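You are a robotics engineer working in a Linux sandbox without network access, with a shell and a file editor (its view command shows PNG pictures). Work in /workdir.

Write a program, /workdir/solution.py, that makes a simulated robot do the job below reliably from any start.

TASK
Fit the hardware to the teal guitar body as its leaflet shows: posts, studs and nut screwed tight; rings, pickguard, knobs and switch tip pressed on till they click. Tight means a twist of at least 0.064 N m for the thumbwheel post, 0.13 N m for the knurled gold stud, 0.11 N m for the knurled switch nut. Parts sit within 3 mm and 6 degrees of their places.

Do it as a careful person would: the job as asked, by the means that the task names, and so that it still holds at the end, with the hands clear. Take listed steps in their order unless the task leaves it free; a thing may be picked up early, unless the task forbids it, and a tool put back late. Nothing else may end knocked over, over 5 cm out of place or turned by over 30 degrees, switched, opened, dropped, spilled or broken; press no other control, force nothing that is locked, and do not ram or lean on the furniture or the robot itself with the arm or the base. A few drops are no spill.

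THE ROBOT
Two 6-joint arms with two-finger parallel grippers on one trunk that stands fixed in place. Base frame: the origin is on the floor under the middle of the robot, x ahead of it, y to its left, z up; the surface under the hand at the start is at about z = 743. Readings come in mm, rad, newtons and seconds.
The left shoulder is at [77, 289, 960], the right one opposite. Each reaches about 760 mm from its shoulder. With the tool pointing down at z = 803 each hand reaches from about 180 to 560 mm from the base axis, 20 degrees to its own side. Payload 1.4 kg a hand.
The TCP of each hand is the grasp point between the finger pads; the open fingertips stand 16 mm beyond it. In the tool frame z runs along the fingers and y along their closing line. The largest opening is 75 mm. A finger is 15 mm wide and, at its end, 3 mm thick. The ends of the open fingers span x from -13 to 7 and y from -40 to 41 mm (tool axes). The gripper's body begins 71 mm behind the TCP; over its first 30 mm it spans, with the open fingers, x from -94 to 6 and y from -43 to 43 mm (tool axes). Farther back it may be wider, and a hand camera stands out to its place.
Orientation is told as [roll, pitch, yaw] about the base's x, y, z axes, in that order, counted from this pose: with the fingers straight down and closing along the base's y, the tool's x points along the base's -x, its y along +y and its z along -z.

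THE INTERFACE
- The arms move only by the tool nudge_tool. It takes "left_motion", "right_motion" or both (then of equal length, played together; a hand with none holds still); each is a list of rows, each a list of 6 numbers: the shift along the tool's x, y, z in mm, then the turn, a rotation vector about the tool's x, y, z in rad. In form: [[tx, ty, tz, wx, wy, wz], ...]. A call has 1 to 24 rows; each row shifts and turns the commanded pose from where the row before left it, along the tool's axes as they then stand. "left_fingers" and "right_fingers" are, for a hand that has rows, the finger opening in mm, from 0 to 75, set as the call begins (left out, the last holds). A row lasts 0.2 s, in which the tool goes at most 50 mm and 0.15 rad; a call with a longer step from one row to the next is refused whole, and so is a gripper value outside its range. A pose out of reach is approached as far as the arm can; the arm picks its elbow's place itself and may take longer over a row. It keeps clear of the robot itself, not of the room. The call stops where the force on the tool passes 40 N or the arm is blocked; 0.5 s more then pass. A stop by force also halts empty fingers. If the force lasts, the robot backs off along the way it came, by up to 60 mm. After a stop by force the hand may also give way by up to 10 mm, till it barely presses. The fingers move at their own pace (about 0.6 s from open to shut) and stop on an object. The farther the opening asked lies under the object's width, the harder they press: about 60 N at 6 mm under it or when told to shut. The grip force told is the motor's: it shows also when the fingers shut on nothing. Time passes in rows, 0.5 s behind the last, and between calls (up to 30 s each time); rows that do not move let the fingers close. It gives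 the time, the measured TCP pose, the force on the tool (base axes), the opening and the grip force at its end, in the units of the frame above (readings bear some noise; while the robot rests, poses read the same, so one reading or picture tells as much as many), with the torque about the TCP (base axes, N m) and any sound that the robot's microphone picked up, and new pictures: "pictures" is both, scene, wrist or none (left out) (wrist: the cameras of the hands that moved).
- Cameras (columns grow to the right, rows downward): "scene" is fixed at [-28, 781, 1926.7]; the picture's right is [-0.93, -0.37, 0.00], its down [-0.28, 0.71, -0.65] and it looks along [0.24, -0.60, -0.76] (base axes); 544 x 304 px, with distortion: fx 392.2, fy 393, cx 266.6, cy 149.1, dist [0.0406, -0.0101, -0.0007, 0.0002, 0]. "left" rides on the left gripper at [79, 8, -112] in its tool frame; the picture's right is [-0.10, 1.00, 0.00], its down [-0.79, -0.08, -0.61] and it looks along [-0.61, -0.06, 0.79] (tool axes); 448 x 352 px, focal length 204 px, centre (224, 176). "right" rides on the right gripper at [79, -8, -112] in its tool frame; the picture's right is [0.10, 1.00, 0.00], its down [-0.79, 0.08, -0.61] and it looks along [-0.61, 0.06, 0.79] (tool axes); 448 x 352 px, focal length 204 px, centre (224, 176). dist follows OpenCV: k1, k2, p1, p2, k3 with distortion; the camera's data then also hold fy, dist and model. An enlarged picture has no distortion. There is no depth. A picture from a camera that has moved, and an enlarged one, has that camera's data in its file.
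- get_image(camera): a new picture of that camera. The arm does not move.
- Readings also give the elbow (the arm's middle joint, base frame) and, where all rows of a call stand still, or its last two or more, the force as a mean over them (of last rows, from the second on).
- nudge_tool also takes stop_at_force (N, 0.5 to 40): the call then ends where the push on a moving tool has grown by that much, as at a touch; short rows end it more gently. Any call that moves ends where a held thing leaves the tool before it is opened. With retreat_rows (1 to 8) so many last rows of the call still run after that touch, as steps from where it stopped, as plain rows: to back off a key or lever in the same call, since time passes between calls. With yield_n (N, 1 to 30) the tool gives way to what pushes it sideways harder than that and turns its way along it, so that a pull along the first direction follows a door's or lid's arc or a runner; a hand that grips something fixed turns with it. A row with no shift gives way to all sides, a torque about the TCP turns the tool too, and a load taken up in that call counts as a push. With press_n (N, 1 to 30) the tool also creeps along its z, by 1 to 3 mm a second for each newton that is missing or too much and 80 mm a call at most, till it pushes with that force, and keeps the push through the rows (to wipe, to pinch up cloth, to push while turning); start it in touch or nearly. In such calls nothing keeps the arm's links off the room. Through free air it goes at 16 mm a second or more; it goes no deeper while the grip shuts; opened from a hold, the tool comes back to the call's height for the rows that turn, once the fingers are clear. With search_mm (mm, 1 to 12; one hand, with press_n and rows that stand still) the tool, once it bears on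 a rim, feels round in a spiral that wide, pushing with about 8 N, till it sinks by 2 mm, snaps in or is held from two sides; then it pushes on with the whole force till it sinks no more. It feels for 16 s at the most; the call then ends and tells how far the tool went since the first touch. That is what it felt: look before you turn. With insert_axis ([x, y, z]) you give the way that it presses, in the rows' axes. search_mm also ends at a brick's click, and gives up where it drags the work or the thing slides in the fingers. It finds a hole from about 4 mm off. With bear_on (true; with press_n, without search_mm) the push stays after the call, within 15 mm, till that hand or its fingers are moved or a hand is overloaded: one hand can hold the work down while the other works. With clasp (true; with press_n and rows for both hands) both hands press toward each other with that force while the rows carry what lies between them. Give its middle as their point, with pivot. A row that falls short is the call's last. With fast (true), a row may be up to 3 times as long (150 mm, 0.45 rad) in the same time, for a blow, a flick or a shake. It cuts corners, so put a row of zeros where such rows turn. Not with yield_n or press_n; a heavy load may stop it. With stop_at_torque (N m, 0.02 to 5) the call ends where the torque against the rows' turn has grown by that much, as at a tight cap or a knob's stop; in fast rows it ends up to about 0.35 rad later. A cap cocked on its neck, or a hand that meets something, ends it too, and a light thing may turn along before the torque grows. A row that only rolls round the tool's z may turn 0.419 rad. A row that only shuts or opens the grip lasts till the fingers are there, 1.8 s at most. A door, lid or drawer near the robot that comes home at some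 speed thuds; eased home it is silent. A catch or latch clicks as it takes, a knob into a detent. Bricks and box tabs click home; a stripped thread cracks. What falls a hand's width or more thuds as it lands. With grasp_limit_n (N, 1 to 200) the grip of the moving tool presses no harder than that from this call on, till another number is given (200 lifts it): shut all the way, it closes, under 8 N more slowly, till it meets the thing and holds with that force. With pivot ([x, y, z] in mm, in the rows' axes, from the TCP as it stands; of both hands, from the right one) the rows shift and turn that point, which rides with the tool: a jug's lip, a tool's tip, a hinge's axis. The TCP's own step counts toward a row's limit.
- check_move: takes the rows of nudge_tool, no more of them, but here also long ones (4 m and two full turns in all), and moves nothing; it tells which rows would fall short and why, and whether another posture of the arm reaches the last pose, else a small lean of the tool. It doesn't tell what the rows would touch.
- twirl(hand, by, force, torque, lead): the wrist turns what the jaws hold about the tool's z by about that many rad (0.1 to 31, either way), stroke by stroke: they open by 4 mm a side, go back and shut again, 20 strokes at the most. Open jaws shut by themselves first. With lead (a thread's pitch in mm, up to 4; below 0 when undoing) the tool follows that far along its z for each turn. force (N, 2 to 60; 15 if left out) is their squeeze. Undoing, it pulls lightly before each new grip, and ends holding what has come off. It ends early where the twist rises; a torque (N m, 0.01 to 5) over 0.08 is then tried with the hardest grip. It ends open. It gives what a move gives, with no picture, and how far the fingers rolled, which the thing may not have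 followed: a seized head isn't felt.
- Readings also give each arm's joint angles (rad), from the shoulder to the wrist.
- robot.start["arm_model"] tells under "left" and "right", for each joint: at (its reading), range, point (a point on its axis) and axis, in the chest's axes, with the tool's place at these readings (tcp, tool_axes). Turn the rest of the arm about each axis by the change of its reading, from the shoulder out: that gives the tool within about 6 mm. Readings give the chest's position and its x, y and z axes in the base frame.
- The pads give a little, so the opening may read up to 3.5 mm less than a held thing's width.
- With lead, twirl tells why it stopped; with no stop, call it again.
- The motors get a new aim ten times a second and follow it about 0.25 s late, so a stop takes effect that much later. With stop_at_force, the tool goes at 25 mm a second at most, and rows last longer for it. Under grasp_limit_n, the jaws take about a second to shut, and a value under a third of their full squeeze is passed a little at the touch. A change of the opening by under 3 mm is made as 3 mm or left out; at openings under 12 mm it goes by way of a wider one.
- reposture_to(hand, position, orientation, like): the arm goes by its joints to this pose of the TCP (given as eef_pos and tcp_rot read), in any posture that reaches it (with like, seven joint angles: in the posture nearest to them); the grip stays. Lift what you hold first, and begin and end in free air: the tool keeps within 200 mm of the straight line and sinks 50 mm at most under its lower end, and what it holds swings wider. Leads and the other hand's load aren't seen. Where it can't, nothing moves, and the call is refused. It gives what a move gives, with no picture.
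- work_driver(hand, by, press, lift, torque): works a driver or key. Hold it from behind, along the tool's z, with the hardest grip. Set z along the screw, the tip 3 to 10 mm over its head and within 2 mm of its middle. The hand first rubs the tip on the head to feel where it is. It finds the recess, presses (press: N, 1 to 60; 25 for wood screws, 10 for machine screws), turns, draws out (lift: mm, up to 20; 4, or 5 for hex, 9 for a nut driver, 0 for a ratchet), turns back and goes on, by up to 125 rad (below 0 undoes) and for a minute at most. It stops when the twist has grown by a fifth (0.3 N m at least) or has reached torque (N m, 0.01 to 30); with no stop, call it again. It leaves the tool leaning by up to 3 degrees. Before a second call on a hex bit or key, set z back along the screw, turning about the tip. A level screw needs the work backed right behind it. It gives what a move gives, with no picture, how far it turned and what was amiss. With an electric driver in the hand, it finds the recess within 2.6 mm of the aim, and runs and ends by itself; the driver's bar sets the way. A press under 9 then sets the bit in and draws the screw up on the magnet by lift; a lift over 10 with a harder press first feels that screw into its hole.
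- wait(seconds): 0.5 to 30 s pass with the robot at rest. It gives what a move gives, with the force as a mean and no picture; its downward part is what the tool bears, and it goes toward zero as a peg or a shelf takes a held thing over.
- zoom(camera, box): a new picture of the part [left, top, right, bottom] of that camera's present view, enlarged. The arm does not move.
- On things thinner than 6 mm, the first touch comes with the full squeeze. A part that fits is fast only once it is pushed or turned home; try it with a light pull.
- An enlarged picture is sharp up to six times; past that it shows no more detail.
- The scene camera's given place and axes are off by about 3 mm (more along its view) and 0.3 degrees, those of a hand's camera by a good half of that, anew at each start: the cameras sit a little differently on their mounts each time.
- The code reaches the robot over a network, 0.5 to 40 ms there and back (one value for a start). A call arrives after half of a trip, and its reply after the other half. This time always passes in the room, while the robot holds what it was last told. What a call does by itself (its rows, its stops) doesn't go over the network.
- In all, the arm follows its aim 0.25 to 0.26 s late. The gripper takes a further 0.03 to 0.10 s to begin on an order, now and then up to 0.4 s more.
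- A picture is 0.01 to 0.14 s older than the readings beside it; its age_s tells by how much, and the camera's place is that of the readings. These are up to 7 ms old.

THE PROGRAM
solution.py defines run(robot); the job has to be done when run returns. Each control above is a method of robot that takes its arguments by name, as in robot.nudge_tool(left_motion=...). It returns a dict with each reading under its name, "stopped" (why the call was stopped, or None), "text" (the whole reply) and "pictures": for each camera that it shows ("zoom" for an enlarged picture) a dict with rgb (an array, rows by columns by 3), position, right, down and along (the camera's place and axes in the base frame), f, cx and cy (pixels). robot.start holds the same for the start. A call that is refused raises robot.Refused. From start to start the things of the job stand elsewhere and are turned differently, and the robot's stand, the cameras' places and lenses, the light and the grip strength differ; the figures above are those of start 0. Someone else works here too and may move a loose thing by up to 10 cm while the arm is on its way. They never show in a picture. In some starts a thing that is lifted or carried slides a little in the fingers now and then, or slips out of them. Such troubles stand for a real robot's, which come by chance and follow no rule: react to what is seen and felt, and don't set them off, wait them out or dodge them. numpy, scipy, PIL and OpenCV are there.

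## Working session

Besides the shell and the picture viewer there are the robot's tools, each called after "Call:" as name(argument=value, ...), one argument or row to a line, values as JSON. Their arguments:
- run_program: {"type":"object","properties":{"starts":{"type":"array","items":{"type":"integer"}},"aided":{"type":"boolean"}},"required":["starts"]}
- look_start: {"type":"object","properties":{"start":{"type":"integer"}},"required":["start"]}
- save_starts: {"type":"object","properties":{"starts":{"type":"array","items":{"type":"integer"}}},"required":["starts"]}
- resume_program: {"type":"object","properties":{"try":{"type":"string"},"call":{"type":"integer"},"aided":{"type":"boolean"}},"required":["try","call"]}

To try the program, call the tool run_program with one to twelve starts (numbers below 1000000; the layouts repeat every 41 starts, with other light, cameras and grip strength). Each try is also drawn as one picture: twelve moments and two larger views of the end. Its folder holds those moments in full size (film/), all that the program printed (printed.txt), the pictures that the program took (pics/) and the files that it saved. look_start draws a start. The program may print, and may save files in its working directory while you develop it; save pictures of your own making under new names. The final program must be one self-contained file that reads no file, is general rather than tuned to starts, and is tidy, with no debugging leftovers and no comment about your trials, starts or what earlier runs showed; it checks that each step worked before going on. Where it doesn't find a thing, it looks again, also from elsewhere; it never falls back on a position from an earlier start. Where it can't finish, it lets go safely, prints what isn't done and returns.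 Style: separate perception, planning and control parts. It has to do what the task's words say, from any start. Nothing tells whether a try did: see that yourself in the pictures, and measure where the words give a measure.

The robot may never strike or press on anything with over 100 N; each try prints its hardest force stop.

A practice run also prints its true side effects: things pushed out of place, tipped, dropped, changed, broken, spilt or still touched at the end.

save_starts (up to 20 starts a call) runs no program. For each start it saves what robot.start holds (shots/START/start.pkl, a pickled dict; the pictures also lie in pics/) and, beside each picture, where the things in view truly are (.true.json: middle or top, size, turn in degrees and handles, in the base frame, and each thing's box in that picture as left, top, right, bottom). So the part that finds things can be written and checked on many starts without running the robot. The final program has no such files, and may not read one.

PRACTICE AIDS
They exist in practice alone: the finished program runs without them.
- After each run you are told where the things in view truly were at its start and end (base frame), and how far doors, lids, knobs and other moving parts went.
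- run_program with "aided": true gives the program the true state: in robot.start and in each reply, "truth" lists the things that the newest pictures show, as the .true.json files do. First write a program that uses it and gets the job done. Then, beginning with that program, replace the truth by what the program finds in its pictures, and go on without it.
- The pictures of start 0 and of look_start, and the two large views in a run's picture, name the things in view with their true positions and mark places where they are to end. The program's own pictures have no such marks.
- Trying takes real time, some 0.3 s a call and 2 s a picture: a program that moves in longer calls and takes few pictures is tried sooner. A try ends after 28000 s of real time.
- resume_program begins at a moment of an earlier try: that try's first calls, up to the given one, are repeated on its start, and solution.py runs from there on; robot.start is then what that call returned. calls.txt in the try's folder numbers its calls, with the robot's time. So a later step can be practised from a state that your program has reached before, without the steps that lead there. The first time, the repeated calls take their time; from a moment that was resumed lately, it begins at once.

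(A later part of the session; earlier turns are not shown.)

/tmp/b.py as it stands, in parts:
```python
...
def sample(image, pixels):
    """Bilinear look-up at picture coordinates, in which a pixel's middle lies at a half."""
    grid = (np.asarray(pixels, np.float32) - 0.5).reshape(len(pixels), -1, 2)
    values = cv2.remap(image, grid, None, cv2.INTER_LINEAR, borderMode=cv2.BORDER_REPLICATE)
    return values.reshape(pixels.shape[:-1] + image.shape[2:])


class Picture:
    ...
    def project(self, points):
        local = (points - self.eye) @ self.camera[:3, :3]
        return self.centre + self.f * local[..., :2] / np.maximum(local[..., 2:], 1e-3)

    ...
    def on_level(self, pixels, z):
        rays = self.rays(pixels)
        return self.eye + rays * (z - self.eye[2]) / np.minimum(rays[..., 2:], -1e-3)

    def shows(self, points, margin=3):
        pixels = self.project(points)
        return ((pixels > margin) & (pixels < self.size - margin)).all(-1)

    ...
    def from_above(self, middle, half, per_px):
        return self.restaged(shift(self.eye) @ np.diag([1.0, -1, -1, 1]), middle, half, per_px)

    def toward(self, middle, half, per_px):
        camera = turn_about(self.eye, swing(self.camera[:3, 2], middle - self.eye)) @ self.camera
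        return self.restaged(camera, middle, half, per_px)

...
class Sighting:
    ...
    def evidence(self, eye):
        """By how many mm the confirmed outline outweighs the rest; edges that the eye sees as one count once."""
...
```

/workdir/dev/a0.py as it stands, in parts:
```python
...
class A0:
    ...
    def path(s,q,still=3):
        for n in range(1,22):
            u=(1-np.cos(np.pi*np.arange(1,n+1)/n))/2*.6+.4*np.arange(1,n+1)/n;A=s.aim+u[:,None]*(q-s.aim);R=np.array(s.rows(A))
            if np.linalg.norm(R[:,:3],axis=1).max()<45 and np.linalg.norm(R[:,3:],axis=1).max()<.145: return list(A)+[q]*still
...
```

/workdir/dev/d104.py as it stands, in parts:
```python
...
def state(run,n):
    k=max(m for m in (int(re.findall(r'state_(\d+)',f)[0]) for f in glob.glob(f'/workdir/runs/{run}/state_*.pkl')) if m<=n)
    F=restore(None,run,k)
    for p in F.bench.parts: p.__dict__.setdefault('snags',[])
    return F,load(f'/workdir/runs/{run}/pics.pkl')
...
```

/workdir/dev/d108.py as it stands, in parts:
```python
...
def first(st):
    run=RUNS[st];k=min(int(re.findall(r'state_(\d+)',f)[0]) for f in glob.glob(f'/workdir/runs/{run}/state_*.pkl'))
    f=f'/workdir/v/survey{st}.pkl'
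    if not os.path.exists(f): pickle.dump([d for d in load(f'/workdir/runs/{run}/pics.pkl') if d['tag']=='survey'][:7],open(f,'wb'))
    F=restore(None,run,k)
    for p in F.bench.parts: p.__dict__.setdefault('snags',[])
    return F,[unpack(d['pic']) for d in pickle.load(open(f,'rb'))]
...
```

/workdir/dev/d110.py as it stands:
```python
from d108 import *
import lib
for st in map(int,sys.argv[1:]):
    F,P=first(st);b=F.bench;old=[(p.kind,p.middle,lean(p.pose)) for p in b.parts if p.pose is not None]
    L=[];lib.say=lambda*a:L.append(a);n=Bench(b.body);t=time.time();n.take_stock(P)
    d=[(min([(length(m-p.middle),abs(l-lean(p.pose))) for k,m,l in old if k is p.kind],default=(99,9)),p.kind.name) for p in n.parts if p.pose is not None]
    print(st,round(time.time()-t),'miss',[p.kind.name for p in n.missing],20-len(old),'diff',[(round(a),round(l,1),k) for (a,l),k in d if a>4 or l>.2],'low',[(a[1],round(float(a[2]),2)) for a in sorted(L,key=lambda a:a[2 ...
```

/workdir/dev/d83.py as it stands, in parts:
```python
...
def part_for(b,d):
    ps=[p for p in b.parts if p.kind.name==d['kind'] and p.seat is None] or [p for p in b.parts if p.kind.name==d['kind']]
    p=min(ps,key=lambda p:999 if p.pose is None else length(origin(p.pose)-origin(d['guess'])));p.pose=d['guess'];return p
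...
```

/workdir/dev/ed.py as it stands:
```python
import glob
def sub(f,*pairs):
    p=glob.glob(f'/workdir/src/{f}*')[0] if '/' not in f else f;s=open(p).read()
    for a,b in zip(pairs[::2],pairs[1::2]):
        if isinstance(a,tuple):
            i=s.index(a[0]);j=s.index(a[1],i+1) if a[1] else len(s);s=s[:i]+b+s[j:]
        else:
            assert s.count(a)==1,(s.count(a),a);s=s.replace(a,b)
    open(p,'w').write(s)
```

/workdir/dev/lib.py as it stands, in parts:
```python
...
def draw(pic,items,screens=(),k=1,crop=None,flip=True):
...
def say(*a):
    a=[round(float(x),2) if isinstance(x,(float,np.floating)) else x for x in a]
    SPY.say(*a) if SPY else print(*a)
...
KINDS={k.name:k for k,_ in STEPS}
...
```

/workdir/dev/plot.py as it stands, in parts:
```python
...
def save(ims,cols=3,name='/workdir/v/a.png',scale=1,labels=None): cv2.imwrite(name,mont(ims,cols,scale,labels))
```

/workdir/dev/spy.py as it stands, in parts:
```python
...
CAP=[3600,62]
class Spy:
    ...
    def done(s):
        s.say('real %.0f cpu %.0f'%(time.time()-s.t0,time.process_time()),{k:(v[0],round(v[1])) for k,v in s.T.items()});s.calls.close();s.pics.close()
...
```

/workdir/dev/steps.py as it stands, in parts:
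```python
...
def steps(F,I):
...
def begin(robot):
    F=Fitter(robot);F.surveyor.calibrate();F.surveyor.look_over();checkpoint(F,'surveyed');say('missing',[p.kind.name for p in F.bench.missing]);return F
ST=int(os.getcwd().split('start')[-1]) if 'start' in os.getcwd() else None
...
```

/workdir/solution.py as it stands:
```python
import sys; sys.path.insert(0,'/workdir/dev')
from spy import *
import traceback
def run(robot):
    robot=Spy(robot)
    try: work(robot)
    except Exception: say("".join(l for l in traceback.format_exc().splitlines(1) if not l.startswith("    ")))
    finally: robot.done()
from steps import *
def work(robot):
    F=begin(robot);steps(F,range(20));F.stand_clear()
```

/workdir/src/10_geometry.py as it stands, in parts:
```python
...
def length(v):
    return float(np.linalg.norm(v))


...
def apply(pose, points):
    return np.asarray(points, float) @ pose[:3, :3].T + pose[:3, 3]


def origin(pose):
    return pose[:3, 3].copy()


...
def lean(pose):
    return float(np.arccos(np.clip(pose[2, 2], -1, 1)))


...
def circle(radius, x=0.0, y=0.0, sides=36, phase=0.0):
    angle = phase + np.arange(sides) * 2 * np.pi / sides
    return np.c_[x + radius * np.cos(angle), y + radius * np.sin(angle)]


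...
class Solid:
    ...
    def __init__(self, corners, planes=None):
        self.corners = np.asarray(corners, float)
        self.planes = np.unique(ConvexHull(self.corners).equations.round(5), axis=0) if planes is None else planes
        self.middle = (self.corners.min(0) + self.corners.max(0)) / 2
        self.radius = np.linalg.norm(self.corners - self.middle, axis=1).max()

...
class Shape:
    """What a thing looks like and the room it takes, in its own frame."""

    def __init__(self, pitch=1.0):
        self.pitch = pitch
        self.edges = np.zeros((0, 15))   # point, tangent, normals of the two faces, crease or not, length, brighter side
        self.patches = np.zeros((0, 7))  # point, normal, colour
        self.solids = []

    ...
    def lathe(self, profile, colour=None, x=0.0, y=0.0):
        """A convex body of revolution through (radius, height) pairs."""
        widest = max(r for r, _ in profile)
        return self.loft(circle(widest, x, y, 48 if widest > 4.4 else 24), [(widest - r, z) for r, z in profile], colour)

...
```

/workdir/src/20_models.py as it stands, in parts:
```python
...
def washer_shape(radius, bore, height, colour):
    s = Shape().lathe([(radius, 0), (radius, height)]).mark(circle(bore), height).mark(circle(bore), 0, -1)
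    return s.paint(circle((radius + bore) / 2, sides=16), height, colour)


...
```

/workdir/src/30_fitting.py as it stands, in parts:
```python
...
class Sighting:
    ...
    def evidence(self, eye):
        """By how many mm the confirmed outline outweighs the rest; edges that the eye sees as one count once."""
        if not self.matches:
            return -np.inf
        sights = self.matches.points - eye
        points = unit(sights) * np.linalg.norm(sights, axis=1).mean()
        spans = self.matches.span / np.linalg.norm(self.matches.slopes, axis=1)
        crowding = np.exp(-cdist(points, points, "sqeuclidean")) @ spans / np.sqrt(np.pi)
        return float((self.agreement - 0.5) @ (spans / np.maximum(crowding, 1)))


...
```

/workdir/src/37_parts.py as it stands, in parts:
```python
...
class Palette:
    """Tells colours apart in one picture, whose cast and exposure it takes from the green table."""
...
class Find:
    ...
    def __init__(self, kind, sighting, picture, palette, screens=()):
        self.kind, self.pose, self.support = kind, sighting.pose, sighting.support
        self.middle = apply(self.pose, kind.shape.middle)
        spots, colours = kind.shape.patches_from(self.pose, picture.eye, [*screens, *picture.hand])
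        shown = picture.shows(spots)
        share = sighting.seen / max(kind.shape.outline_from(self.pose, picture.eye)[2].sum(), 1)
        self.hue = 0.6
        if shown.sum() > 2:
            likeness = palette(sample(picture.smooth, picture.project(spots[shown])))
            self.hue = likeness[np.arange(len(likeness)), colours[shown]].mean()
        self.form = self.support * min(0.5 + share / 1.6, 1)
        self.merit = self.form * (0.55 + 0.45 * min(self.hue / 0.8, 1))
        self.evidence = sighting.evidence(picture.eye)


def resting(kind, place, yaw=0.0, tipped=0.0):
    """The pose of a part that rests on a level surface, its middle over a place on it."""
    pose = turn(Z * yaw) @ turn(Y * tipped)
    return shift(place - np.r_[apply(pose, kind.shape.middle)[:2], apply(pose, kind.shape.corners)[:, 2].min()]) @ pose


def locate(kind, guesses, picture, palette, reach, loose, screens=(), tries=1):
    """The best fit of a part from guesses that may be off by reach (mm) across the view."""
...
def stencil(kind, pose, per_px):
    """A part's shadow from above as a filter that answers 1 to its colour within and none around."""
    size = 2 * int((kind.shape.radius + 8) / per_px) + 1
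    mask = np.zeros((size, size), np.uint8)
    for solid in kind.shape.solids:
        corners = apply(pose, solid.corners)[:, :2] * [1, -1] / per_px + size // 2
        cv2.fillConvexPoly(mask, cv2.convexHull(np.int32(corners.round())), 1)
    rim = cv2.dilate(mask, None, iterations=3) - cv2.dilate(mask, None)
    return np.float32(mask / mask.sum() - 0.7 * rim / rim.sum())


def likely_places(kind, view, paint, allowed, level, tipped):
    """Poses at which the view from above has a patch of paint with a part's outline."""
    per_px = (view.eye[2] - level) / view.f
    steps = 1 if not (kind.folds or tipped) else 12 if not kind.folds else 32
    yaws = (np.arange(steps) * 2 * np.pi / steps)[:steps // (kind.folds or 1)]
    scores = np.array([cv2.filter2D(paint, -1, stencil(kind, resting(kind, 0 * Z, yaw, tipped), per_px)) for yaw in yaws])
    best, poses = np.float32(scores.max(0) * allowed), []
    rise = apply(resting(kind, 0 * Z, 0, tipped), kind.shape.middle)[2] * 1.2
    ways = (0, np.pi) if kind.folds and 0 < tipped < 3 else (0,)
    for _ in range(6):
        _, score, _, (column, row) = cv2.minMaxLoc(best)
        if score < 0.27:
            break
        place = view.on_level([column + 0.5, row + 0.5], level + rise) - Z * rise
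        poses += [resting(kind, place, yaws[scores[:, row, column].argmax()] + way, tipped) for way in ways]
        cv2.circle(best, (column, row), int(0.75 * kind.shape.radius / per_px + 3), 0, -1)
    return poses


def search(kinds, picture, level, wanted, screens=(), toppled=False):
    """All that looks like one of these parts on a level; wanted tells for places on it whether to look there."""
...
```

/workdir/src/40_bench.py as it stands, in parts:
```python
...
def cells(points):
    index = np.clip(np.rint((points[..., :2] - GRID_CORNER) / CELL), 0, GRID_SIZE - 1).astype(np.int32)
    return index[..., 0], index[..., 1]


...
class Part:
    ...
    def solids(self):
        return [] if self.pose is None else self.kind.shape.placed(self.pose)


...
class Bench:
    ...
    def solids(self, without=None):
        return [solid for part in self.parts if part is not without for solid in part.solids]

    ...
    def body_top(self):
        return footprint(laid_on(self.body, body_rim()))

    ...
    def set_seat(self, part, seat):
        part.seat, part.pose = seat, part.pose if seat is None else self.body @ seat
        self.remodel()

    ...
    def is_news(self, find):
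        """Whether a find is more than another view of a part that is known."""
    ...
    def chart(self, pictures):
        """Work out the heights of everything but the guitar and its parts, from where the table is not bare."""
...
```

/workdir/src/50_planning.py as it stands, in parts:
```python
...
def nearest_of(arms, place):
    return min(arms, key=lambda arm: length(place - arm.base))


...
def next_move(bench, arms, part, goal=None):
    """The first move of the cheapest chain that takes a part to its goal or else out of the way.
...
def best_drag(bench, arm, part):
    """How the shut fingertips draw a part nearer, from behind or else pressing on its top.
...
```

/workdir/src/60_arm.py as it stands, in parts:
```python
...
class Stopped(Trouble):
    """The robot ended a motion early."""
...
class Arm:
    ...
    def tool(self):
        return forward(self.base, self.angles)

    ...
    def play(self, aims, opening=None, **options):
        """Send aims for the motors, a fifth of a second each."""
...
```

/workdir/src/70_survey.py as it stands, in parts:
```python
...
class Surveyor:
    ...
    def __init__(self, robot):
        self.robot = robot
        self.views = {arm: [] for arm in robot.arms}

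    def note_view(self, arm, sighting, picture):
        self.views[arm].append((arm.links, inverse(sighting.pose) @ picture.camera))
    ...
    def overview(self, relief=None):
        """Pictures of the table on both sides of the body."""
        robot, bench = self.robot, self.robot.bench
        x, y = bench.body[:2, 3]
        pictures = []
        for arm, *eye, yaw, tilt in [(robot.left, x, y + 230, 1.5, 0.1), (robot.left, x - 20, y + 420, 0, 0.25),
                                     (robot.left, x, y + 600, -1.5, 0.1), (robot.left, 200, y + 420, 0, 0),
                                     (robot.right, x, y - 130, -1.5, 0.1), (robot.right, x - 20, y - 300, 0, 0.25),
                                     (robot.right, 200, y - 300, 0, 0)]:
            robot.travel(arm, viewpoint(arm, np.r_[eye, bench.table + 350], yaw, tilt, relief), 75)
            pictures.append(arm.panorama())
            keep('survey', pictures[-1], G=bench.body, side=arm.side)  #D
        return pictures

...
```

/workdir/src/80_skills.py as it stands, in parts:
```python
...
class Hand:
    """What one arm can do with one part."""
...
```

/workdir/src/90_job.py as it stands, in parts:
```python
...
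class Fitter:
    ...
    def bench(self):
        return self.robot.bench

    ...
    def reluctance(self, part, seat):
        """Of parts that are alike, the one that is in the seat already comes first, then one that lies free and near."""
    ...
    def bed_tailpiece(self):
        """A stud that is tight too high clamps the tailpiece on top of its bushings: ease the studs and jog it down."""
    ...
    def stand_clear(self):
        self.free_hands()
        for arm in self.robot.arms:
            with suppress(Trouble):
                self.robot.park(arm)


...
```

```bash
cd /workdir/dev && (SRC=/workdir/src_bak_ctx9 python d110.py 2 3 8 2>&1 | head -c 1500) & cd /workdir/dev; cat > d111.py <<'EOF'
from d108 import *
import lib
ims=[]
for st,name in ((3,'thumbwheel post'),(8,'switch nut'),(2,'gold stud')):
    F,P=first(st);b=F.bench;k=KINDS[name];print(st,[(p.middle,round(lean(p.pose),2)) for p in b.parts if p.kind is k])
    for p in b.parts:
        if p.kind is k: p.pose=None
    top=b.body_top();L=[]
    for tp in (0,1):
        for i,p in enumerate(P): L+=[(f,i,tp) for f in search([k],p,b.table,lambda q:~top[cells(q)]&(q[...,0]>150)&(q[...,0]<830),b.solids(),bool(tp)) if b.is_news(f)]
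    for f,i,tp in sorted(L,key=lambda f:-f[0].merit)[:8]:
        say(' ',i,tp,f.middle,lean(f.pose),f.support,f.form,f.hue,f.merit);ims.append(cv2.resize(draw(P[i].toward(f.middle,25,.25),[(k.shape,f.pose)]),(180,180)))
    while len(ims)%8: ims.append(ims[-1]*0)
save(ims,8)
EOF
python d111.py 2>&1 | head -c 3000; wait
```

```text
3 [(array([432.56, 305.77, 755.09]), 0.01), (array([437.3 , 369.15, 748.66]), 2.04)]
  0 1 [432.55 305.77 755.12] 0.01 0.85 0.85 1.0 0.85
  0 0 [432.56 305.77 755.09] 0.01 0.85 0.85 1.0 0.85
  3 1 [430.06 307.72 753.98] 0.02 0.8 0.8 1.0 0.8
  3 0 [430.09 307.7  753.94] 0.01 0.79 0.79 1.0 0.79
  2 1 [437.29 369.1  748.53] 2.04 0.53 0.53 0.6 0.47
8 [(array([220.82, 513.36, 750.19]), 1.63)]
  2 1 [750.84 330.95 752.34] 1.68 0.72 0.72 0.6 0.64
  3 1 [220.81 513.38 750.19] 1.63 0.65 0.65 0.6 0.58
  3 1 [220.97 498.73 749.51] 1.63 0.65 0.65 0.6 0.58
  0 1 [225.59 131.48 751.32] 1.05 0.64 0.64 0.6 0.57
  4 1 [ 229.55 -364.77  749.32] 1.05 0.6 0.6 0.6 0.53
  5 1 [ 682.82 -440.32  752.58] 1.58 0.6 0.6 0.6 0.53
  6 1 [ 221.11 -627.64  748.81] 1.51 0.59 0.59 0.6 0.52
2 [(array([623.04, 127.33, 748.57]), 0.02), (array([228.37, 165.92, 754.27]), 0.63)]
  0 1 [622.62 127.22 748.97] 0.04 0.86 0.86 1.0 0.86
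  0 0 [623.35 127.45 748.21] 0.02 0.85 0.85 1.0 0.85
  2 1 [622.07 129.24 749.58] 0.05 0.83 0.83 1.0 0.83
  1 1 [623.83 129.29 749.41] 0.04 0.83 0.83 1.0 0.83
  2 0 [623.94 127.41 747.39] 0.02 0.83 0.83 1.0 0.83
  1 0 [625.58 128.84 747.53] 0.02 0.82 0.82 1.0 0.82
  3 1 [230.5 165.7 751.6] 0.17 0.89 0.89 0.57 0.78
  2 1 [229.66 167.46 750.63] 0.05 0.84 0.84 0.67 0.78
2 44 miss [] 0 diff [(3, 0.5, 'gold stud')] low [('gold stud', 0.8), ('gold stud', 0.81)]
3 36 miss ['thumbwheel post'] 0 diff [] low [('switch plate', 0.57), ('pickup ring', 0.71)]
8 32 miss [] 0 diff [] low [('switch nut', 0.58), ('tailpiece', 0.75)]
```

View /workdir/v/a.png

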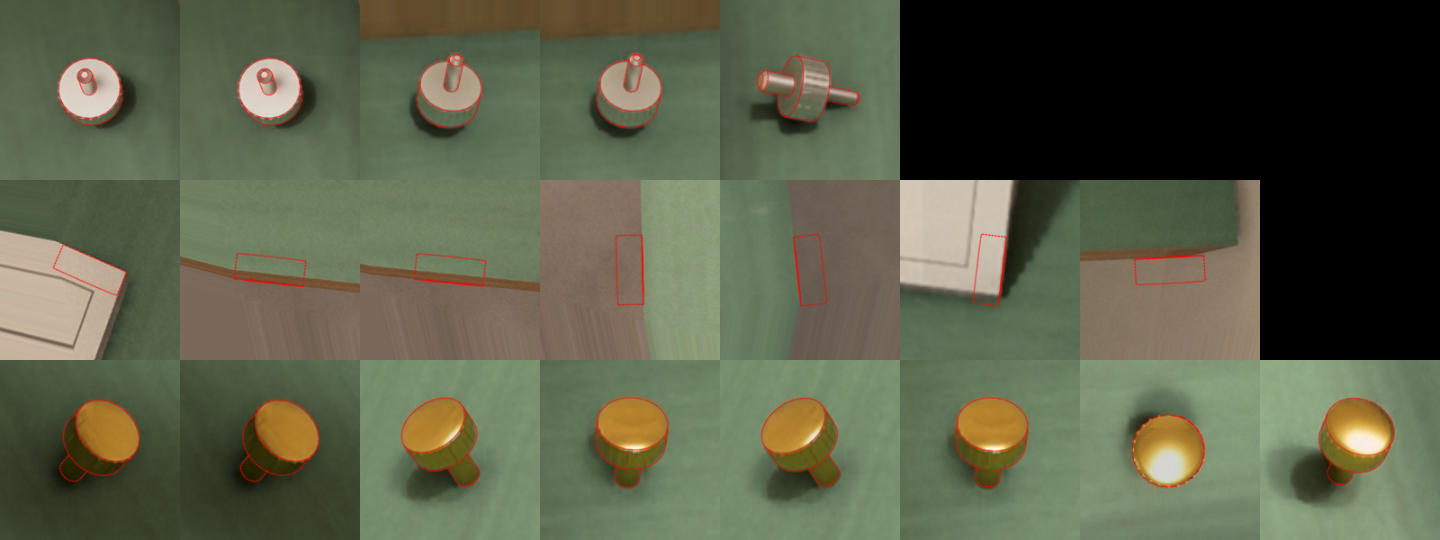

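```bash
cd /workdir && grep -hE "switch nut" runs/034_start8/notes.txt | cut -c1-170 | head -20; grep -hE "switch nut" runs/033_start8/notes.txt | cut -c1-170 | head
```

```text
[128 113s]   assigned switch nut 0.58 [220.82 513.36 750.19] 1.63
[128 112s]   assigned switch nut 0.58 [222.81 512.36 751.04] 1.63
[948 1118s]   assigned switch nut 0.63 [ 510.21 -418.03  752.19] 1.93
[1109 1299s]   assigned switch nut 0.64 [223.24 509.89 749.99] 1.63
[1860 2052s] ===== 18 switch nut
[1860 2052s] plan switch nut n 743 total 18.63 pick 6.32 put 0.0 left tilt 0.06 -0.0 from [223.24 509.89 749.99] to 288 [360.49 242.49 750.47] mins [6.32  inf] [inf  0.]
[1865 2072s] TROUBLE the switch nut is not where it was [('fit_part', 71), ('fetch', 105), ('approach', 125), ('approach', 44), ('sight_part', 17)]
[1991 2213s]   assigned switch nut 0.78 [508.02 342.45 735.15] 0.29
[1991 2213s] plan switch nut n 95 total 4.95 pick 0.07 put 0.1 left tilt 0.13 -0.16 from [508.02 342.45 735.15] to 84 [314.    94.   740.85] mins [ 0. inf] [inf  0.]
[1996 2249s] plan switch nut n 95 total 4.78 pick 0.0 put 0.0 left tilt -0.0 -0.0 from [506.45 340.23 739.08] to 84 [314.    94.   740.85] mins [ 0. inf] [inf  0.]
[2015 2273s] plan switch nut n 1 total 0.0 pick 0.0 put 0.0 right tilt 0.0 -0.0 from [306.31  98.89 740.49] to 0 [ 518.17 -290.01  781.71] mins [0. 0.] [inf  0.]
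```

```bash
cd /workdir/dev && cat > d112.py <<'EOF'
from d108 import *
F,P=first(8);b=F.bench;ims=[];k=NUT
for p in b.parts:
    if p.kind is k: p.pose=None
for p in P[:4]:
    g=resting(k,np.array([506.5,340.2,b.table]))
    f=locate(k,[g],p,Palette(p),8,((6,6,2),(.015,.015,.2)),b.solids());say(p.shows(origin(g)),f.middle,f.support,f.form,f.hue,f.merit,b.is_news(f))
    ims.append(draw(p.toward(origin(g),45,.25),[(k.shape,f.pose)]+[(q.kind.shape,q.pose) for q in b.parts if q.pose is not None and length(q.middle-f.middle)<70]))
save(ims,4)
EOF
python d112.py 2>&1 | head -c 2000
```

```text
False [505.86 341.27 743.79] 0.14 0.14 0.6 0.12 True
True [509.53 343.25 740.1 ] 0.77 0.77 1.0 0.77 True
True [508.13 343.05 738.05] 0.76 0.76 1.0 0.76 True
False [506.75 342.25 744.45] 0.0 0.0 0.6 0.0 True
```

View /workdir/v/a.png

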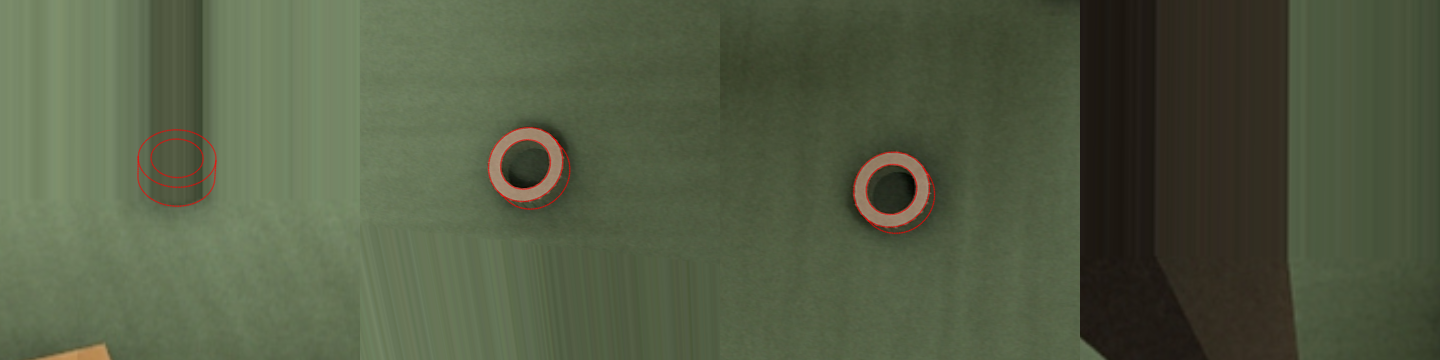

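```bash
cd /workdir/dev && cat > d113.py <<'EOF'
from d108 import *
import lib
S={}
for st in range(20):
    F,P=first(st);b=F.bench;top=b.body_top();level=b.table
    if st==8: next(p for p in b.parts if p.kind is NUT).pose=resting(NUT,np.array([508,343,b.table]))
    R={p:[] for p in b.parts}
    for picture in P:
        palette = Palette(picture)
        corners = np.clip(picture.on_level([(0, 0), (1, 0), (0, 1), (1, 1)] * picture.size, level), [100, -900, level], [950, 900, level])
        view = picture.from_above((corners.min(0) + corners.max(0)) / 2, np.ptp(corners, axis=0)[:2] / 2 + 10, 2.0);colours = palette(view.rgb)
        q=view.on_level(np.dstack(np.meshgrid(*map(np.arange, view.size))), level);allowed=view.filled&~top[cells(q)]&(q[...,0]>150)&(q[...,0]<830)
        for k in KINDS.values():
            paint = np.float32(colours[..., k.colours].max(-1) * view.filled)
            L=likely_places(k,view,paint,allowed,level,0)
            for p in b.parts:
                if p.kind is k and lean(p.pose)<.3 and picture.shows(p.corners).all() and (sample(picture.clear,picture.project(p.corners)/4)>.5).all():
                    R[p].append(next((i for i,T in enumerate(L) if length((apply(T,k.shape.middle)-p.middle)[:2])<12),None))
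    for p,r in R.items(): S.setdefault(p.kind.name,[]).append(r)
for k,v in S.items():
    a=sum(v,[]);print(k,'views',len(a),'missed',a.count(None),'rank>=4',sum(x is not None and x>=4 for x in a),'parts w/o view',sum(not r for r in v),'all missed',sum(bool(r) and all(x is None for x in r) for r in v),'one view',sum(len(r)==1 for r in v))
EOF
python d113.py 2>&1 | head -c 3000
```

```text
thumbwheel post views 96 missed 2 rank>=4 0 parts w/o view 3 all missed 0 one view 1
tailpiece views 43 missed 2 rank>=4 0 parts w/o view 0 all missed 1 one view 3
gold stud views 87 missed 4 rank>=4 6 parts w/o view 2 all missed 1 one view 2
bridge views 38 missed 6 rank>=4 5 parts w/o view 2 all missed 0 one view 1
black humbucker views 31 missed 0 rank>=4 0 parts w/o view 2 all missed 0 one view 5
silver humbucker views 36 missed 0 rank>=4 0 parts w/o view 1 all missed 0 one view 2
cream humbucker views 25 missed 1 rank>=4 1 parts w/o view 1 all missed 0 one view 13
pickup ring views 76 missed 1 rank>=4 0 parts w/o view 10 all missed 0 one view 24
pickguard views 28 missed 1 rank>=4 0 parts w/o view 0 all missed 0 one view 12
black knob views 102 missed 0 rank>=4 0 parts w/o view 0 all missed 0 one view 6
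amber knob views 98 missed 3 rank>=4 3 parts w/o view 1 all missed 0 one view 0
switch plate views 28 missed 1 rank>=4 0 parts w/o view 4 all missed 0 one view 4
switch nut views 49 missed 10 rank>=4 7 parts w/o view 1 all missed 1 one view 1
switch tip views 50 missed 0 rank>=4 4 parts w/o view 0 all missed 0 one view 1
```

```bash
cd /workdir/dev && cat > e97.py <<'EOF'
from ed import sub
sub('10','''    def __init__(self, pitch=1.0):
        self.pitch = pitch
''','''    def __init__(self, pitch=1.0, bore=0.0):
        self.pitch, self.bore = pitch, bore
''')
sub('20','s = Shape().lathe([(radius, 0), (radius, height)])','s = Shape(bore=bore).lathe([(radius, 0), (radius, height)])')
sub('37','''    rim = cv2.dilate(mask, None, iterations=3)''','''    if kind.shape.bore and lean(pose) < 0.1:
        cv2.circle(mask, (size // 2,) * 2, int(kind.shape.bore / per_px), 0, -1)
    rim = cv2.dilate(mask, None, iterations=3)''','for _ in range(6):','for _ in range(8):',
'''        self.form = self.support * min(0.5 + share / 1.6, 1)
''','''        self.evidence, outline = sighting.evidence(picture.eye)
        self.form = min(self.support, 0.55 + self.evidence / outline) * min(0.5 + share / 1.6, 1)
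''','''        self.evidence = sighting.evidence(picture.eye)
''','')
sub('30',('        """By how many mm the confirmed','        sights ='),'''        """By how many mm the confirmed outline outweighs the rest, and its length; edges seen as one count once."""
        if not self.matches:
            return -1e3, 2e3
''','''        return float((self.agreement - 0.5) @ (spans / np.maximum(crowding, 1)))
''','''        spans = spans / np.maximum(crowding, 1)
        return float((self.agreement - 0.5) @ spans), float(spans.sum())
''')
sub('70','''        self.views = {arm: [] for arm in robot.arms}
''','''        self.views = {arm: [] for arm in robot.arms}
        self.overviews = 0
''','''        """Pictures of the table on both sides of the body."""''','''        """Pictures of the table on both sides of the body, each time from somewhat other places."""''',
'''        x, y = bench.body[:2, 3]
        pictures = []
''','''        x, y = bench.body[:2, 3] + [(0, 0), (35, -30), (-25, 35)][self.overviews % 3]
        self.overviews += 1
        pictures = []
''')
EOF
python e97.py; python d113.py 2>&1 | head -c 3000 & python d111.py 2>&1 | head -c 1300; python d104.py 2>&1 | cut -c1-260| head -c 3000; wait
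```

```text
3 [(array([432.56, 305.77, 755.09]), 0.01), (array([437.3 , 369.15, 748.66]), 2.04)]
  0 1 [432.55 305.77 755.12] 0.01 0.85 0.85 1.0 0.85
  0 0 [432.56 305.77 755.09] 0.01 0.85 0.85 1.0 0.85
  3 1 [430.06 307.72 753.98] 0.02 0.8 0.8 1.0 0.8
  3 0 [430.09 307.7  753.94] 0.01 0.79 0.79 1.0 0.79
  2 1 [433.18 310.65 756.98] 0.04 0.52 0.52 1.0 0.52
  2 0 [433.12 310.65 756.91] 0.01 0.51 0.51 1.0 0.51
  2 1 [437.29 369.1  748.53] 2.04 0.53 0.53 0.6 0.47
8 [(array([220.82, 513.36, 750.19]), 1.63)]
  1 0 [509.69 343.42 739.55] 0.01 0.78 0.78 1.0 0.78
  2 0 [508.06 343.12 738.33] 0.02 0.76 0.76 1.0 0.76
  1 1 [511.26 344.92 741.39] 0.83 0.75 0.75 1.0 0.75
  2 1 [508.43 342.6  741.5 ] 0.3 0.65 0.65 1.0 0.65
  2 1 [750.84 330.95 752.34] 1.68 0.72 0.54 0.6 0.48
2 [(array([623.04, 127.33, 748.57]), 0.02), (array([228.37, 165.92, 754.27]), 0.63)]
  0 1 [622.62 127.22 748.97] 0.04 0.86 0.86 1.0 0.86
  0 0 [623.35 127.45 748.21] 0.02 0.85 0.85 1.0 0.85
  2 1 [622.07 129.24 749.58] 0.05 0.83 0.83 1.0 0.83
  1 1 [623.83 129.29 749.41] 0.04 0.83 0.83 1.0 0.83
  2 0 [623.94 127.41 747.39] 0.02 0.83 0.83 1.0 0.83
  1 0 [625.58 128.84 747.53] 0.02 0.82 0.82 1.0 0.82
  3 1 [230.5 165.7 751.6] 0.17 0.89 0.89 0.57 0.78
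  2 1 [229.66 167.46 750.63] 0.05 0.84 0.84 0.67 0.78
  assigned silver humbucker 0.75 [ 414.61 -416.53  761.83] 1.56
1245 (array([ 414.61, -416.53,  761.83]), 1.5601378038581764)
1256 None
plan pickup ring n 127 total 15.95 pick 5.26 put 4.66 right w 10.0 tilt 0.61 0.61 side -0.01 0.0 lean 0.01 0.0 from [ 687.17 -309.15  737.6 ] to 67 [ 472.   -330.    740.51] mins [ inf 5.18]
2 s
plan pickup ring n 127 total 14.04 pick 4.22 put 3.93 right w 10.0 tilt 0.44 0.44 side -0.01 0.0 lean 0.01 0.0 from [ 630.43 -295.87  738.38] to 67 [ 472.   -330.    740.51] mins [ inf 4.22]
2 s
drag switch plate inf [-14.45  21.62   0.  ] tilt 0.29 side -0.29 [ 0.   -0.03  3.33]
1 s
drag switch plate 1.18 [-25.     7.14   0.  ] tilt 0.48 side 0.02 [ 36.76 -13.04   2.26]
1 s
plan gold stud n 1 total 3.78 pick 2.29 put 1.48 left w 19.2 tilt -0.31 -0.31 side -0.0 0.0 lean 0.0 0.0 from [187.72 190.76 738.67] to 0 [413.81  15.26 775.15] mins [1.57 2.97]
0 s
thumbwheel post views 96 missed 2 rank>=4 0 parts w/o view 3 all missed 0 one view 1
tailpiece views 43 missed 2 rank>=4 0 parts w/o view 0 all missed 1 one view 3
gold stud views 87 missed 0 rank>=4 10 parts w/o view 2 all missed 0 one view 2
bridge views 38 missed 3 rank>=4 8 parts w/o view 2 all missed 0 one view 1
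black humbucker views 31 missed 0 rank>=4 0 parts w/o view 2 all missed 0 one view 5
silver humbucker views 36 missed 0 rank>=4 0 parts w/o view 1 all missed 0 one view 2
cream humbucker views 25 missed 0 rank>=4 2 parts w/o view 1 all missed 0 one view 13
pickup ring views 76 missed 1 rank>=4 0 parts w/o view 10 all missed 0 one view 24
pickguard views 28 missed 1 rank>=4 0 parts w/o view 0 all missed 0 one view 12
black knob views 102 missed 0 rank>=4 0 parts w/o view 0 all missed 0 one view 6
amber knob views 98 missed 1 rank>=4 5 parts w/o view 1 all missed 0 one view 0
switch plate views 28 missed 0 rank>=4 0 parts w/o view 4 all missed 0 one view 4
switch nut views 49 missed 0 rank>=4 0 parts w/o view 1 all missed 0 one view 1
switch tip views 50 missed 0 rank>=4 4 parts w/o view 0 all missed 0 one view 1
```

```bash
cd /workdir/dev && cat > d114.py <<'EOF'
from d108 import *
import lib
def recharted(st):
    F,P=first(st);b=F.bench;b.rack=[];b.green[:]=0;s=lib.say;lib.say=lambda*a:0;b.chart(P);lib.say=s;return F
if __name__=='__main__':
  g=recharted(17).bench.ground
  for n in (1654,1604):
    F,P=state('035_start17',n);k,seat=STEPS[17];d=[d for d in P if d['n']<=n and d['tag']=='part' and d['kind']==k.name][-1];F.bench.ground=g
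    p=part_for(F.bench,d);p.pose=d['pose'];m=next_move(F.bench,F.robot.arms,p,F.bench.body@seat)
    if m is None: best_drag(F.bench,nearest_of(F.robot.arms,p.middle),p)
  for st in range(20):
    F=recharted(st);b=F.bench;out=[]
    for i,(k,seat) in enumerate(STEPS):
        p=min((p for p in b.parts if p.kind is k and p.seat is None),key=lambda p:F.reluctance(p,seat))
        if 6<=i<=12 or i==17:
            L=[];s=lib.say;lib.say=lambda*a:L.append(a);m=next_move(b,F.robot.arms,p,b.body@seat)
            out.append('%d:%s'%(i,'drag%.0f'%best_drag(b,nearest_of(F.robot.arms,p.middle),p)[0] if m is None else '%.0f%s'%(m.cost,'' if m.last else '*')));lib.say=s
        b.set_seat(p,seat)
    print(st,*out,flush=True)
EOF
python d114.py 2>&1 | cut -c1-260 | head -c 3500
```

```text
plan switch plate n 1 total 1.35 pick 1.24 put 0.11 right w 34 tilt -0.1 -0.08 side 0.0 -0.0 lean 0.02 0.0 from [ 570.12 -447.67  747.55] to 0 [ 509.9  -281.86  785.01] mins [ inf 0.56]
plan switch plate n 1 total 1.69 pick 1.24 put 0.45 right w 34 tilt -0.18 -0.15 side 0.0 -0.0 lean 0.02 0.0 from [ 580.14 -448.6   746.55] to 0 [ 509.9  -281.86  785.01] mins [ inf 0.71]
0 6:0 7:8* 8:14* 9:1 10:1 11:17* 12:1 17:3
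1 6:8 7:14* 8:0 9:1 10:1 11:9* 12:5 17:7
2 6:9 7:0 8:0 9:9* 10:drag-2 11:1 12:1 17:0
3 6:2 7:1 8:8 9:3 10:16* 11:16* 12:2 17:7
4 6:0 7:0 8:9* 9:1 10:1 11:15* 12:1 17:9*
5 6:0 7:0 8:1 9:1 10:1 11:18* 12:1 17:4
6 6:0 7:0 8:14* 9:1 10:14* 11:14* 12:2 17:7*
7 6:0 7:0 8:12* 9:1 10:2 11:14* 12:9 17:1
8 6:0 7:0 8:11* 9:1 10:2 11:13* 12:5 17:7*
9 6:0 7:0 8:14* 9:1 10:6 11:drag8 12:11* 17:10*
10 6:0 7:0 8:11* 9:1 10:1 11:14* 12:4 17:1
11 6:0 7:1 8:9* 9:1 10:14* 11:2 12:5 17:0
12 6:0 7:0 8:6* 9:1 10:1 11:11* 12:1 17:1
13 6:3 7:0 8:15* 9:1 10:1 11:10* 12:1 17:1
14 6:0 7:0 8:10* 9:1 10:7 11:19* 12:12* 17:2
15 6:2 7:0 8:6* 9:1 10:11* 11:1 12:4 17:0
16 6:10* 7:0 8:9* 9:1 10:1 11:9* 12:4 17:15*
17 6:0 7:0 8:11* 9:1 10:2 11:drag-2 12:9* 17:10*
18 6:0 7:0 8:0 9:1 10:14* 11:11* 12:5 17:2
19 6:0 7:0 8:3 9:0 10:10* 11:drag-1 12:3 17:15*
```

```bash
cd /workdir && cat src/60_arm.py
```

```text
# =====================================================================================================
# CONTROL 1: one arm with soft, sticky joints, and its camera
# =====================================================================================================

LAG = np.array([(-4.3, -10, -10, -7, -7.5, -7.5),        # rad by which a motor trails its aim, either way
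                (4.3, 7.5, 7, 7, 7.5, 7.5)]) * 1e-3
PLAY = np.array([2.7, 1.2, 0.8, 1.0, 1.4, 0.5]) * 1e-3   # rad by which a link trails its motor
SCATTER = np.array([1.8, 4, 5, 4, 2.5, 2.5]) * 1e-3      # rad by which a joint that moves misses its mark
SHOULDER, ELBOW = np.eye(6)[1:3]
ROW_LIMITS = np.array([49, 0.148])                       # mm and rad
VIEW = np.array([448, 352])


class Stopped(Trouble):
    """The robot ended a motion early."""


def fewest_joints(jacobian, error):
    """Turns that undo an error with as few joints as will do, since each that moves adds its own scatter."""
    options = []
    for used in (np.arange(1, 64)[:, None] >> np.arange(6)) & 1:
        part = jacobian * used
        step = np.linalg.solve(part.T @ part + 20 * np.eye(6), part.T @ error)
        options.append((16 * length(part @ step - error) ** 2 + length(part * SCATTER) ** 2, step))
    return min(options, key=lambda option: option[0])[1]


class Arm:
    def __init__(self, robot, side):
        self.robot, self.side, self.sign = robot, side, 1 if side == "left" else -1
        self.base = np.array([60.0, 300.0 * self.sign, 959.9])
        self.mount, self.f = camera_mount(self.sign), robot.start["pictures"][side]["f"]
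        self.errors = np.zeros(12)
        self.motors, self.slack = None, np.zeros(6)
        self.trim = np.zeros((2, 6))    # by which the motors are found to trail more than usual
        self.sounds = []
        self.held, self.grip, self.width = None, None, 0.0    # the part in the fingers, its pose and width there
        self.absorb(robot.start)
        self.aim, self.adrift = self.motors.copy(), True
        self.usual_offset = self.offset_of(robot.start["pictures"][side])

    # ---- readings

    def absorb(self, reply):
        def read(name):
            return np.array(reply[f"{self.side}_{name}"], float)

        q, sign = read("joint angles"), self.sign
        motors = np.array([-sign * q[0], q[1], q[3], q[4], sign * (q[5] - np.pi / 2), sign * q[6]])
        roll, pitch, yaw = read("tcp_rot")
        by_pose = backward(self.base, shift(read("eef_pos")) @ turn(Z * yaw) @ turn(Y * pitch) @ turn(X * roll) @ DOWN)
        if np.abs(by_pose - motors).max() < 0.008:
            motors = (motors + by_pose) / 2
        if self.motors is not None:
            self.slack = np.clip(self.slack - (motors - self.motors), -PLAY, PLAY)
        self.motors, self.opening, self.moment = motors, float(read("opening")), read("moment")
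        self.force = read("mean force" if f"{self.side}_mean force" in reply else "contact_force")
        self.sounds += [str(value) for name, value in reply.items() if "sound" in name or "heard" in name]
        return reply

    @property
    def links(self):
        return self.motors + self.slack

    @property
    def angles(self):
        return self.links + self.errors[:6] + self.errors[6:12] * (self.links - USUAL_ANGLES)

    @property
    def tool(self):
        return forward(self.base, self.angles)

    @property
    def clicked(self):
        return any("snap" in sound or "click" in sound for sound in self.sounds)

    @property
    def empty(self):
        return self.opening < 0.6 * self.width - 1.6

    def as_read(self, angles):
        return USUAL_ANGLES + (angles - self.errors[:6] - USUAL_ANGLES) / (1 + self.errors[6:12])

    # ---- pictures

    @property
    def screens(self):
        x, y, _ = origin(self.tool @ self.mount)
        return hand_solids(self.tool, self.opening) + [TRUNK_EDGE.moved(shift(Y * y))] * int(x < TRUNK_FRONT + 12)

    def finder(self, tool=None):
        """A blank picture with the whole view's geometry."""
        return Picture(np.zeros((*VIEW[::-1], 0)), self.f, VIEW / 2, (self.tool if tool is None else tool) @ self.mount)

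    def offset_of(self, shot):
        return shot["position"] - origin(forward(self.base, self.motors) @ camera_mount(self.sign))

    def shoot(self, middle, zoom):
        half = VIEW / zoom / 2
        middle = np.clip(middle, half, VIEW - half)
        if zoom > 1.05:
            return self.robot.zoom(camera=self.side, box=np.r_[middle - half, middle + half].tolist())["pictures"]["zoom"]
        return self.robot.get_image(camera=self.side)["pictures"][self.side]

    def picture(self, middle=VIEW / 2, zoom=1.0):
        """Take a picture; if its camera's place shows that the arm has crept on since it was read, read it again."""
        shot = self.shoot(middle, zoom)
        if length(self.offset_of(shot) - self.usual_offset) > 0.9:
            say('  crept', self.offset_of(shot) - self.usual_offset)  #D
            self.absorb(self.robot.wait(seconds=0.5))
            shot = self.shoot(middle, zoom)
        self.usual_offset += (self.offset_of(shot) - self.usual_offset) / 4
        return Picture(shot["rgb"], shot["f"], (shot["cx"], shot["cy"]), self.tool @ self.mount, self.screens)

    def picture_of(self, points, margin):
        """The closest picture that shows the points with so many mm around them."""
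        finder = self.finder()
        pixels = np.clip(finder.project(points), 0, VIEW)
        extent = np.ptp(pixels, axis=0) + 2 * margin * self.f / max(np.median(finder.depth(points)), 50)
        return self.picture((pixels.min(0) + pixels.max(0)) / 2, np.clip((VIEW / extent).min(), 1, 6))

    def panorama(self, zoom=4):
        """The half of the view that the hand leaves free, pieced together from enlarged pictures."""
        tiles = [self.picture(VIEW * (column + 0.5, row + 0.5) / zoom, zoom * 0.99)
                 for row in range((zoom + 1) // 2) for column in range(zoom)]
        return pieced_together(self.picture(), tiles)

    # ---- motion

    def synchronise(self):
        """Give the robot an absolute aim, since rows only ever move it by differences."""
        pose = forward(self.base, self.aim)
        orientation = Rotation.from_matrix((pose @ DOWN)[:3, :3]).as_euler("xyz").tolist()
        try:
            reply = self.robot.reposture_to(hand=self.side, position=origin(pose).tolist(), orientation=orientation)
        except self.robot.Refused:
            return
        self.adrift = bool(self.absorb(reply)["stopped"])

    def rows(self, aims):
        poses = forward(self.base, np.vstack([self.aim, aims]))
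        steps = np.linalg.inv(poses[:-1]) @ poses[1:]
        return np.c_[steps[:, :3, 3], Rotation.from_matrix(steps[:, :3, :3]).as_rotvec()]

    def play(self, aims, opening=None, **options):
        """Send aims for the motors, a fifth of a second each."""
        aims = np.clip(aims, RANGES[:, 0] + 0.004, RANGES[:, 1] - 0.004)
        longest = ROW_LIMITS * (3 if options.get("fast") else 1)
        while (sizes := np.linalg.norm(self.rows(aims).reshape(-1, 2, 3), axis=2) / longest).max() > 1:
            aims = np.vstack([np.linspace(a, b, int(size) + 2)[1:] for a, b, size in zip([self.aim, *aims], aims, sizes.max(1))])
        if opening is not None:
            options[f"{self.side}_fingers"] = float(np.clip(opening, 0, 75))
        for part in np.array_split(aims, -(-len(aims) // 24)):
            try:
                reply = self.absorb(self.robot.nudge_tool(**{f"{self.side}_motion": self.rows(part).tolist()}, **options))
            except self.robot.Refused as refusal:
                raise Trouble(f"the {self.side} arm refuses: {refusal}") from refusal
            self.aim = part[-1]
            failure = reply["stopped"] or next((name for name in reply if "out of reach" in name), None)
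            if failure:
                self.aim, self.adrift = self.motors.copy(), True
                if not reply["stopped"]:
                    self.synchronise()
                raise Stopped(f"the {self.side} arm: {failure}")

    def lead_at(self, angles):
        """How far below or above the links the aims must lie to move them; the shoulder's share grows with its load."""
        out = length((origin(joint_frames(self.base, angles)[4]) - self.base)[:2])
        return LAG * (1 + SHOULDER * np.interp(out, (280, 420, 490), (0, 0.6, 1.1))) + np.outer([-1, 1], PLAY) + self.trim

    def learn(self, ways, wanted):
        """Take note of how far the joints that were led down (-1) or up (1) fell short."""
        short = np.clip(wanted - self.links, LAG[0], LAG[1])
        self.trim = np.clip(self.trim + 0.25 * short * (ways == [[-1], [1]]), 0.8 * LAG[0], -0.8 * LAG[0])

    def follow(self, path, opening=None, rest=1, free=True, fingers_first=False, **options):
        """Move through true joint angles, with aims that lead by as much as friction and play take up."""
        path = self.as_read(np.asarray(path))
        limits, lead, aims = self.lead_at(path[-1]), self.aim - self.links, []
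        for angles, step in zip(path, np.diff(np.vstack([self.links, path]), axis=0)):
            lead = np.clip(np.clip(lead, *limits) + step * np.ptp(limits, axis=0) / 0.001, *limits)
            aims.append(angles + lead)
        self.play([self.aim] * fingers_first + aims + aims[-1:] * rest, opening, **options)
        if free and rest:
            self.learn(np.select(lead == limits, (-1, 1), 0), path[-1])

    def step(self, turns, free=True, rows=1, **options):
        """Turn some joints a little, while the aims of the others rest in the middle of their friction."""
        limits, wanted, before = self.lead_at(self.motors), self.links + turns, self.motors
        aim = wanted + np.select([turns < 0, turns > 0], limits, limits.mean(0) - self.slack)
        self.play(np.linspace(aim - turns, aim, rows + 1)[1:], **options)
        if free:
            self.learn(np.sign(turns), wanted + np.sign(turns) * SCATTER * (np.abs(self.motors - before) < 0.0008))

    def relax(self, rows=1, **options):
        """Bring all aims to where the joints neither push nor move, and would sooner sink than rise."""
        neutral = self.motors + self.lead_at(self.motors).mean(0) + 0.002 * (SHOULDER + ELBOW)
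        self.play(np.linspace(self.aim, neutral, rows + 1)[1:], **options)

    def miss(self, pose, point):
        """The shift of a point on the tool, and the turn, that are still lacking to a pose."""
        return np.r_[apply(pose, point) - apply(self.tool, point), rotvec(pose @ inverse(self.tool))]

    def settle(self, pose, point, weights, tries):
        """Close in on a pose till the weighted miss is under 1; tell how large it is in the end."""
        trim = self.trim
        for _ in range(tries):
            error = weights @ self.miss(pose, point)
            say('   settle', _, self.miss(pose, point) * [1, 1, 1, 57, 57, 57], length(error))  #D
            if length(error) < 1:
                break
            self.step(fewest_joints(weights @ jacobian_at(self.base, self.angles, apply(self.tool, point)), error))
        error = weights @ self.miss(pose, point)
        if error[2] < -1.5:    # held up by something, which tells nothing of the friction
            self.trim = trim
        return length(error)

    def through(self, poses):
        """The angles for a row of poses, of which all but the last may be left out if they are out of reach."""
        path = backward(self.base, np.array(poses))
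        reached = leeway(self.as_read(path)) > -0.02
        if not reached[-1] or reached.mean() < 0.7:
            raise Trouble(f"a pose is out of the {self.side} arm's reach")
        return path[reached]

    def line(self, start, end, speed):
        """Angles along a straight line that is eased in and out; speed is in mm a row."""
        span = max(length(origin(end) - origin(start)), 150 * length(rotvec(end @ inverse(start))))
        return self.through([blend(start, end, share) for share in eased(span / speed)])

    def glide(self, pose, speed=12.0, **options):
        self.follow(self.line(self.tool, pose, speed), **options)

    def push(self, pose, point, force):
        """Aim so far beyond a pose that the joints' springs press a point of the tool down with a force (N)."""
        angles = self.through([pose])[0]
        beyond = give(self.base, angles, apply(pose, point), force)
        aim = self.as_read(angles) + beyond + np.clip(beyond, *self.lead_at(angles))
        self.play(np.vstack([np.linspace(self.aim, aim, 7)[1:], aim, aim]))
```

```bash
cd /workdir && cat >> dev/steps.py <<'EOF'
def with_drops(F,kinds,seed=0):
    """practice only: open the fingers once in the carry of each part"""
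    rng=np.random.default_rng(ST+seed);done=set();old=Hand.bring
    def bring(s,seat):
        if s.part in done or not (kinds is None or s.kind in kinds): return old(s,seat)
        done.add(s.part);arm=s.arm;f=arm.follow
        def follow(path,*a,**k):
            del arm.follow
            n=int(len(path)*rng.uniform(.2,.9));f(path[:n+1],rest=0);say('DROP',s.kind.name,origin(arm.tool@arm.grip))
            arm.play([arm.aim],arm.width+6);arm.play([arm.aim],0);raise Stopped('test drop')
        arm.follow=follow
        return old(s,seat)
    Hand.bring=bring
EOF
cat dev/head.txt - > solution.py <<'EOF'
from steps import *
def work(robot):
    CAP[:]=1200,36
    F=begin(robot)
    I,K={0:([6,7,8],None),1:([8,7,6],None),4:([6,9,7,10],[RING]),5:([12,13,14,15],None),6:([13,15,16,12],None),7:([2,5],[TAILPIECE]),8:([17,18,19],None),10:([17,18,19],None),
         18:([0,1,5],None),12:([2,3,4],None),3:([6,7,8,9,10,11],[]),13:([2,3,4],[])}[ST]
    if ST==7: I,K=[2,6,9,12],None
    with_drops(F,K);steps(F,I)
    if ST==13: say('BED');F.bed_tailpiece()
    F.stand_clear()
EOF
```

```text
(no output)
```

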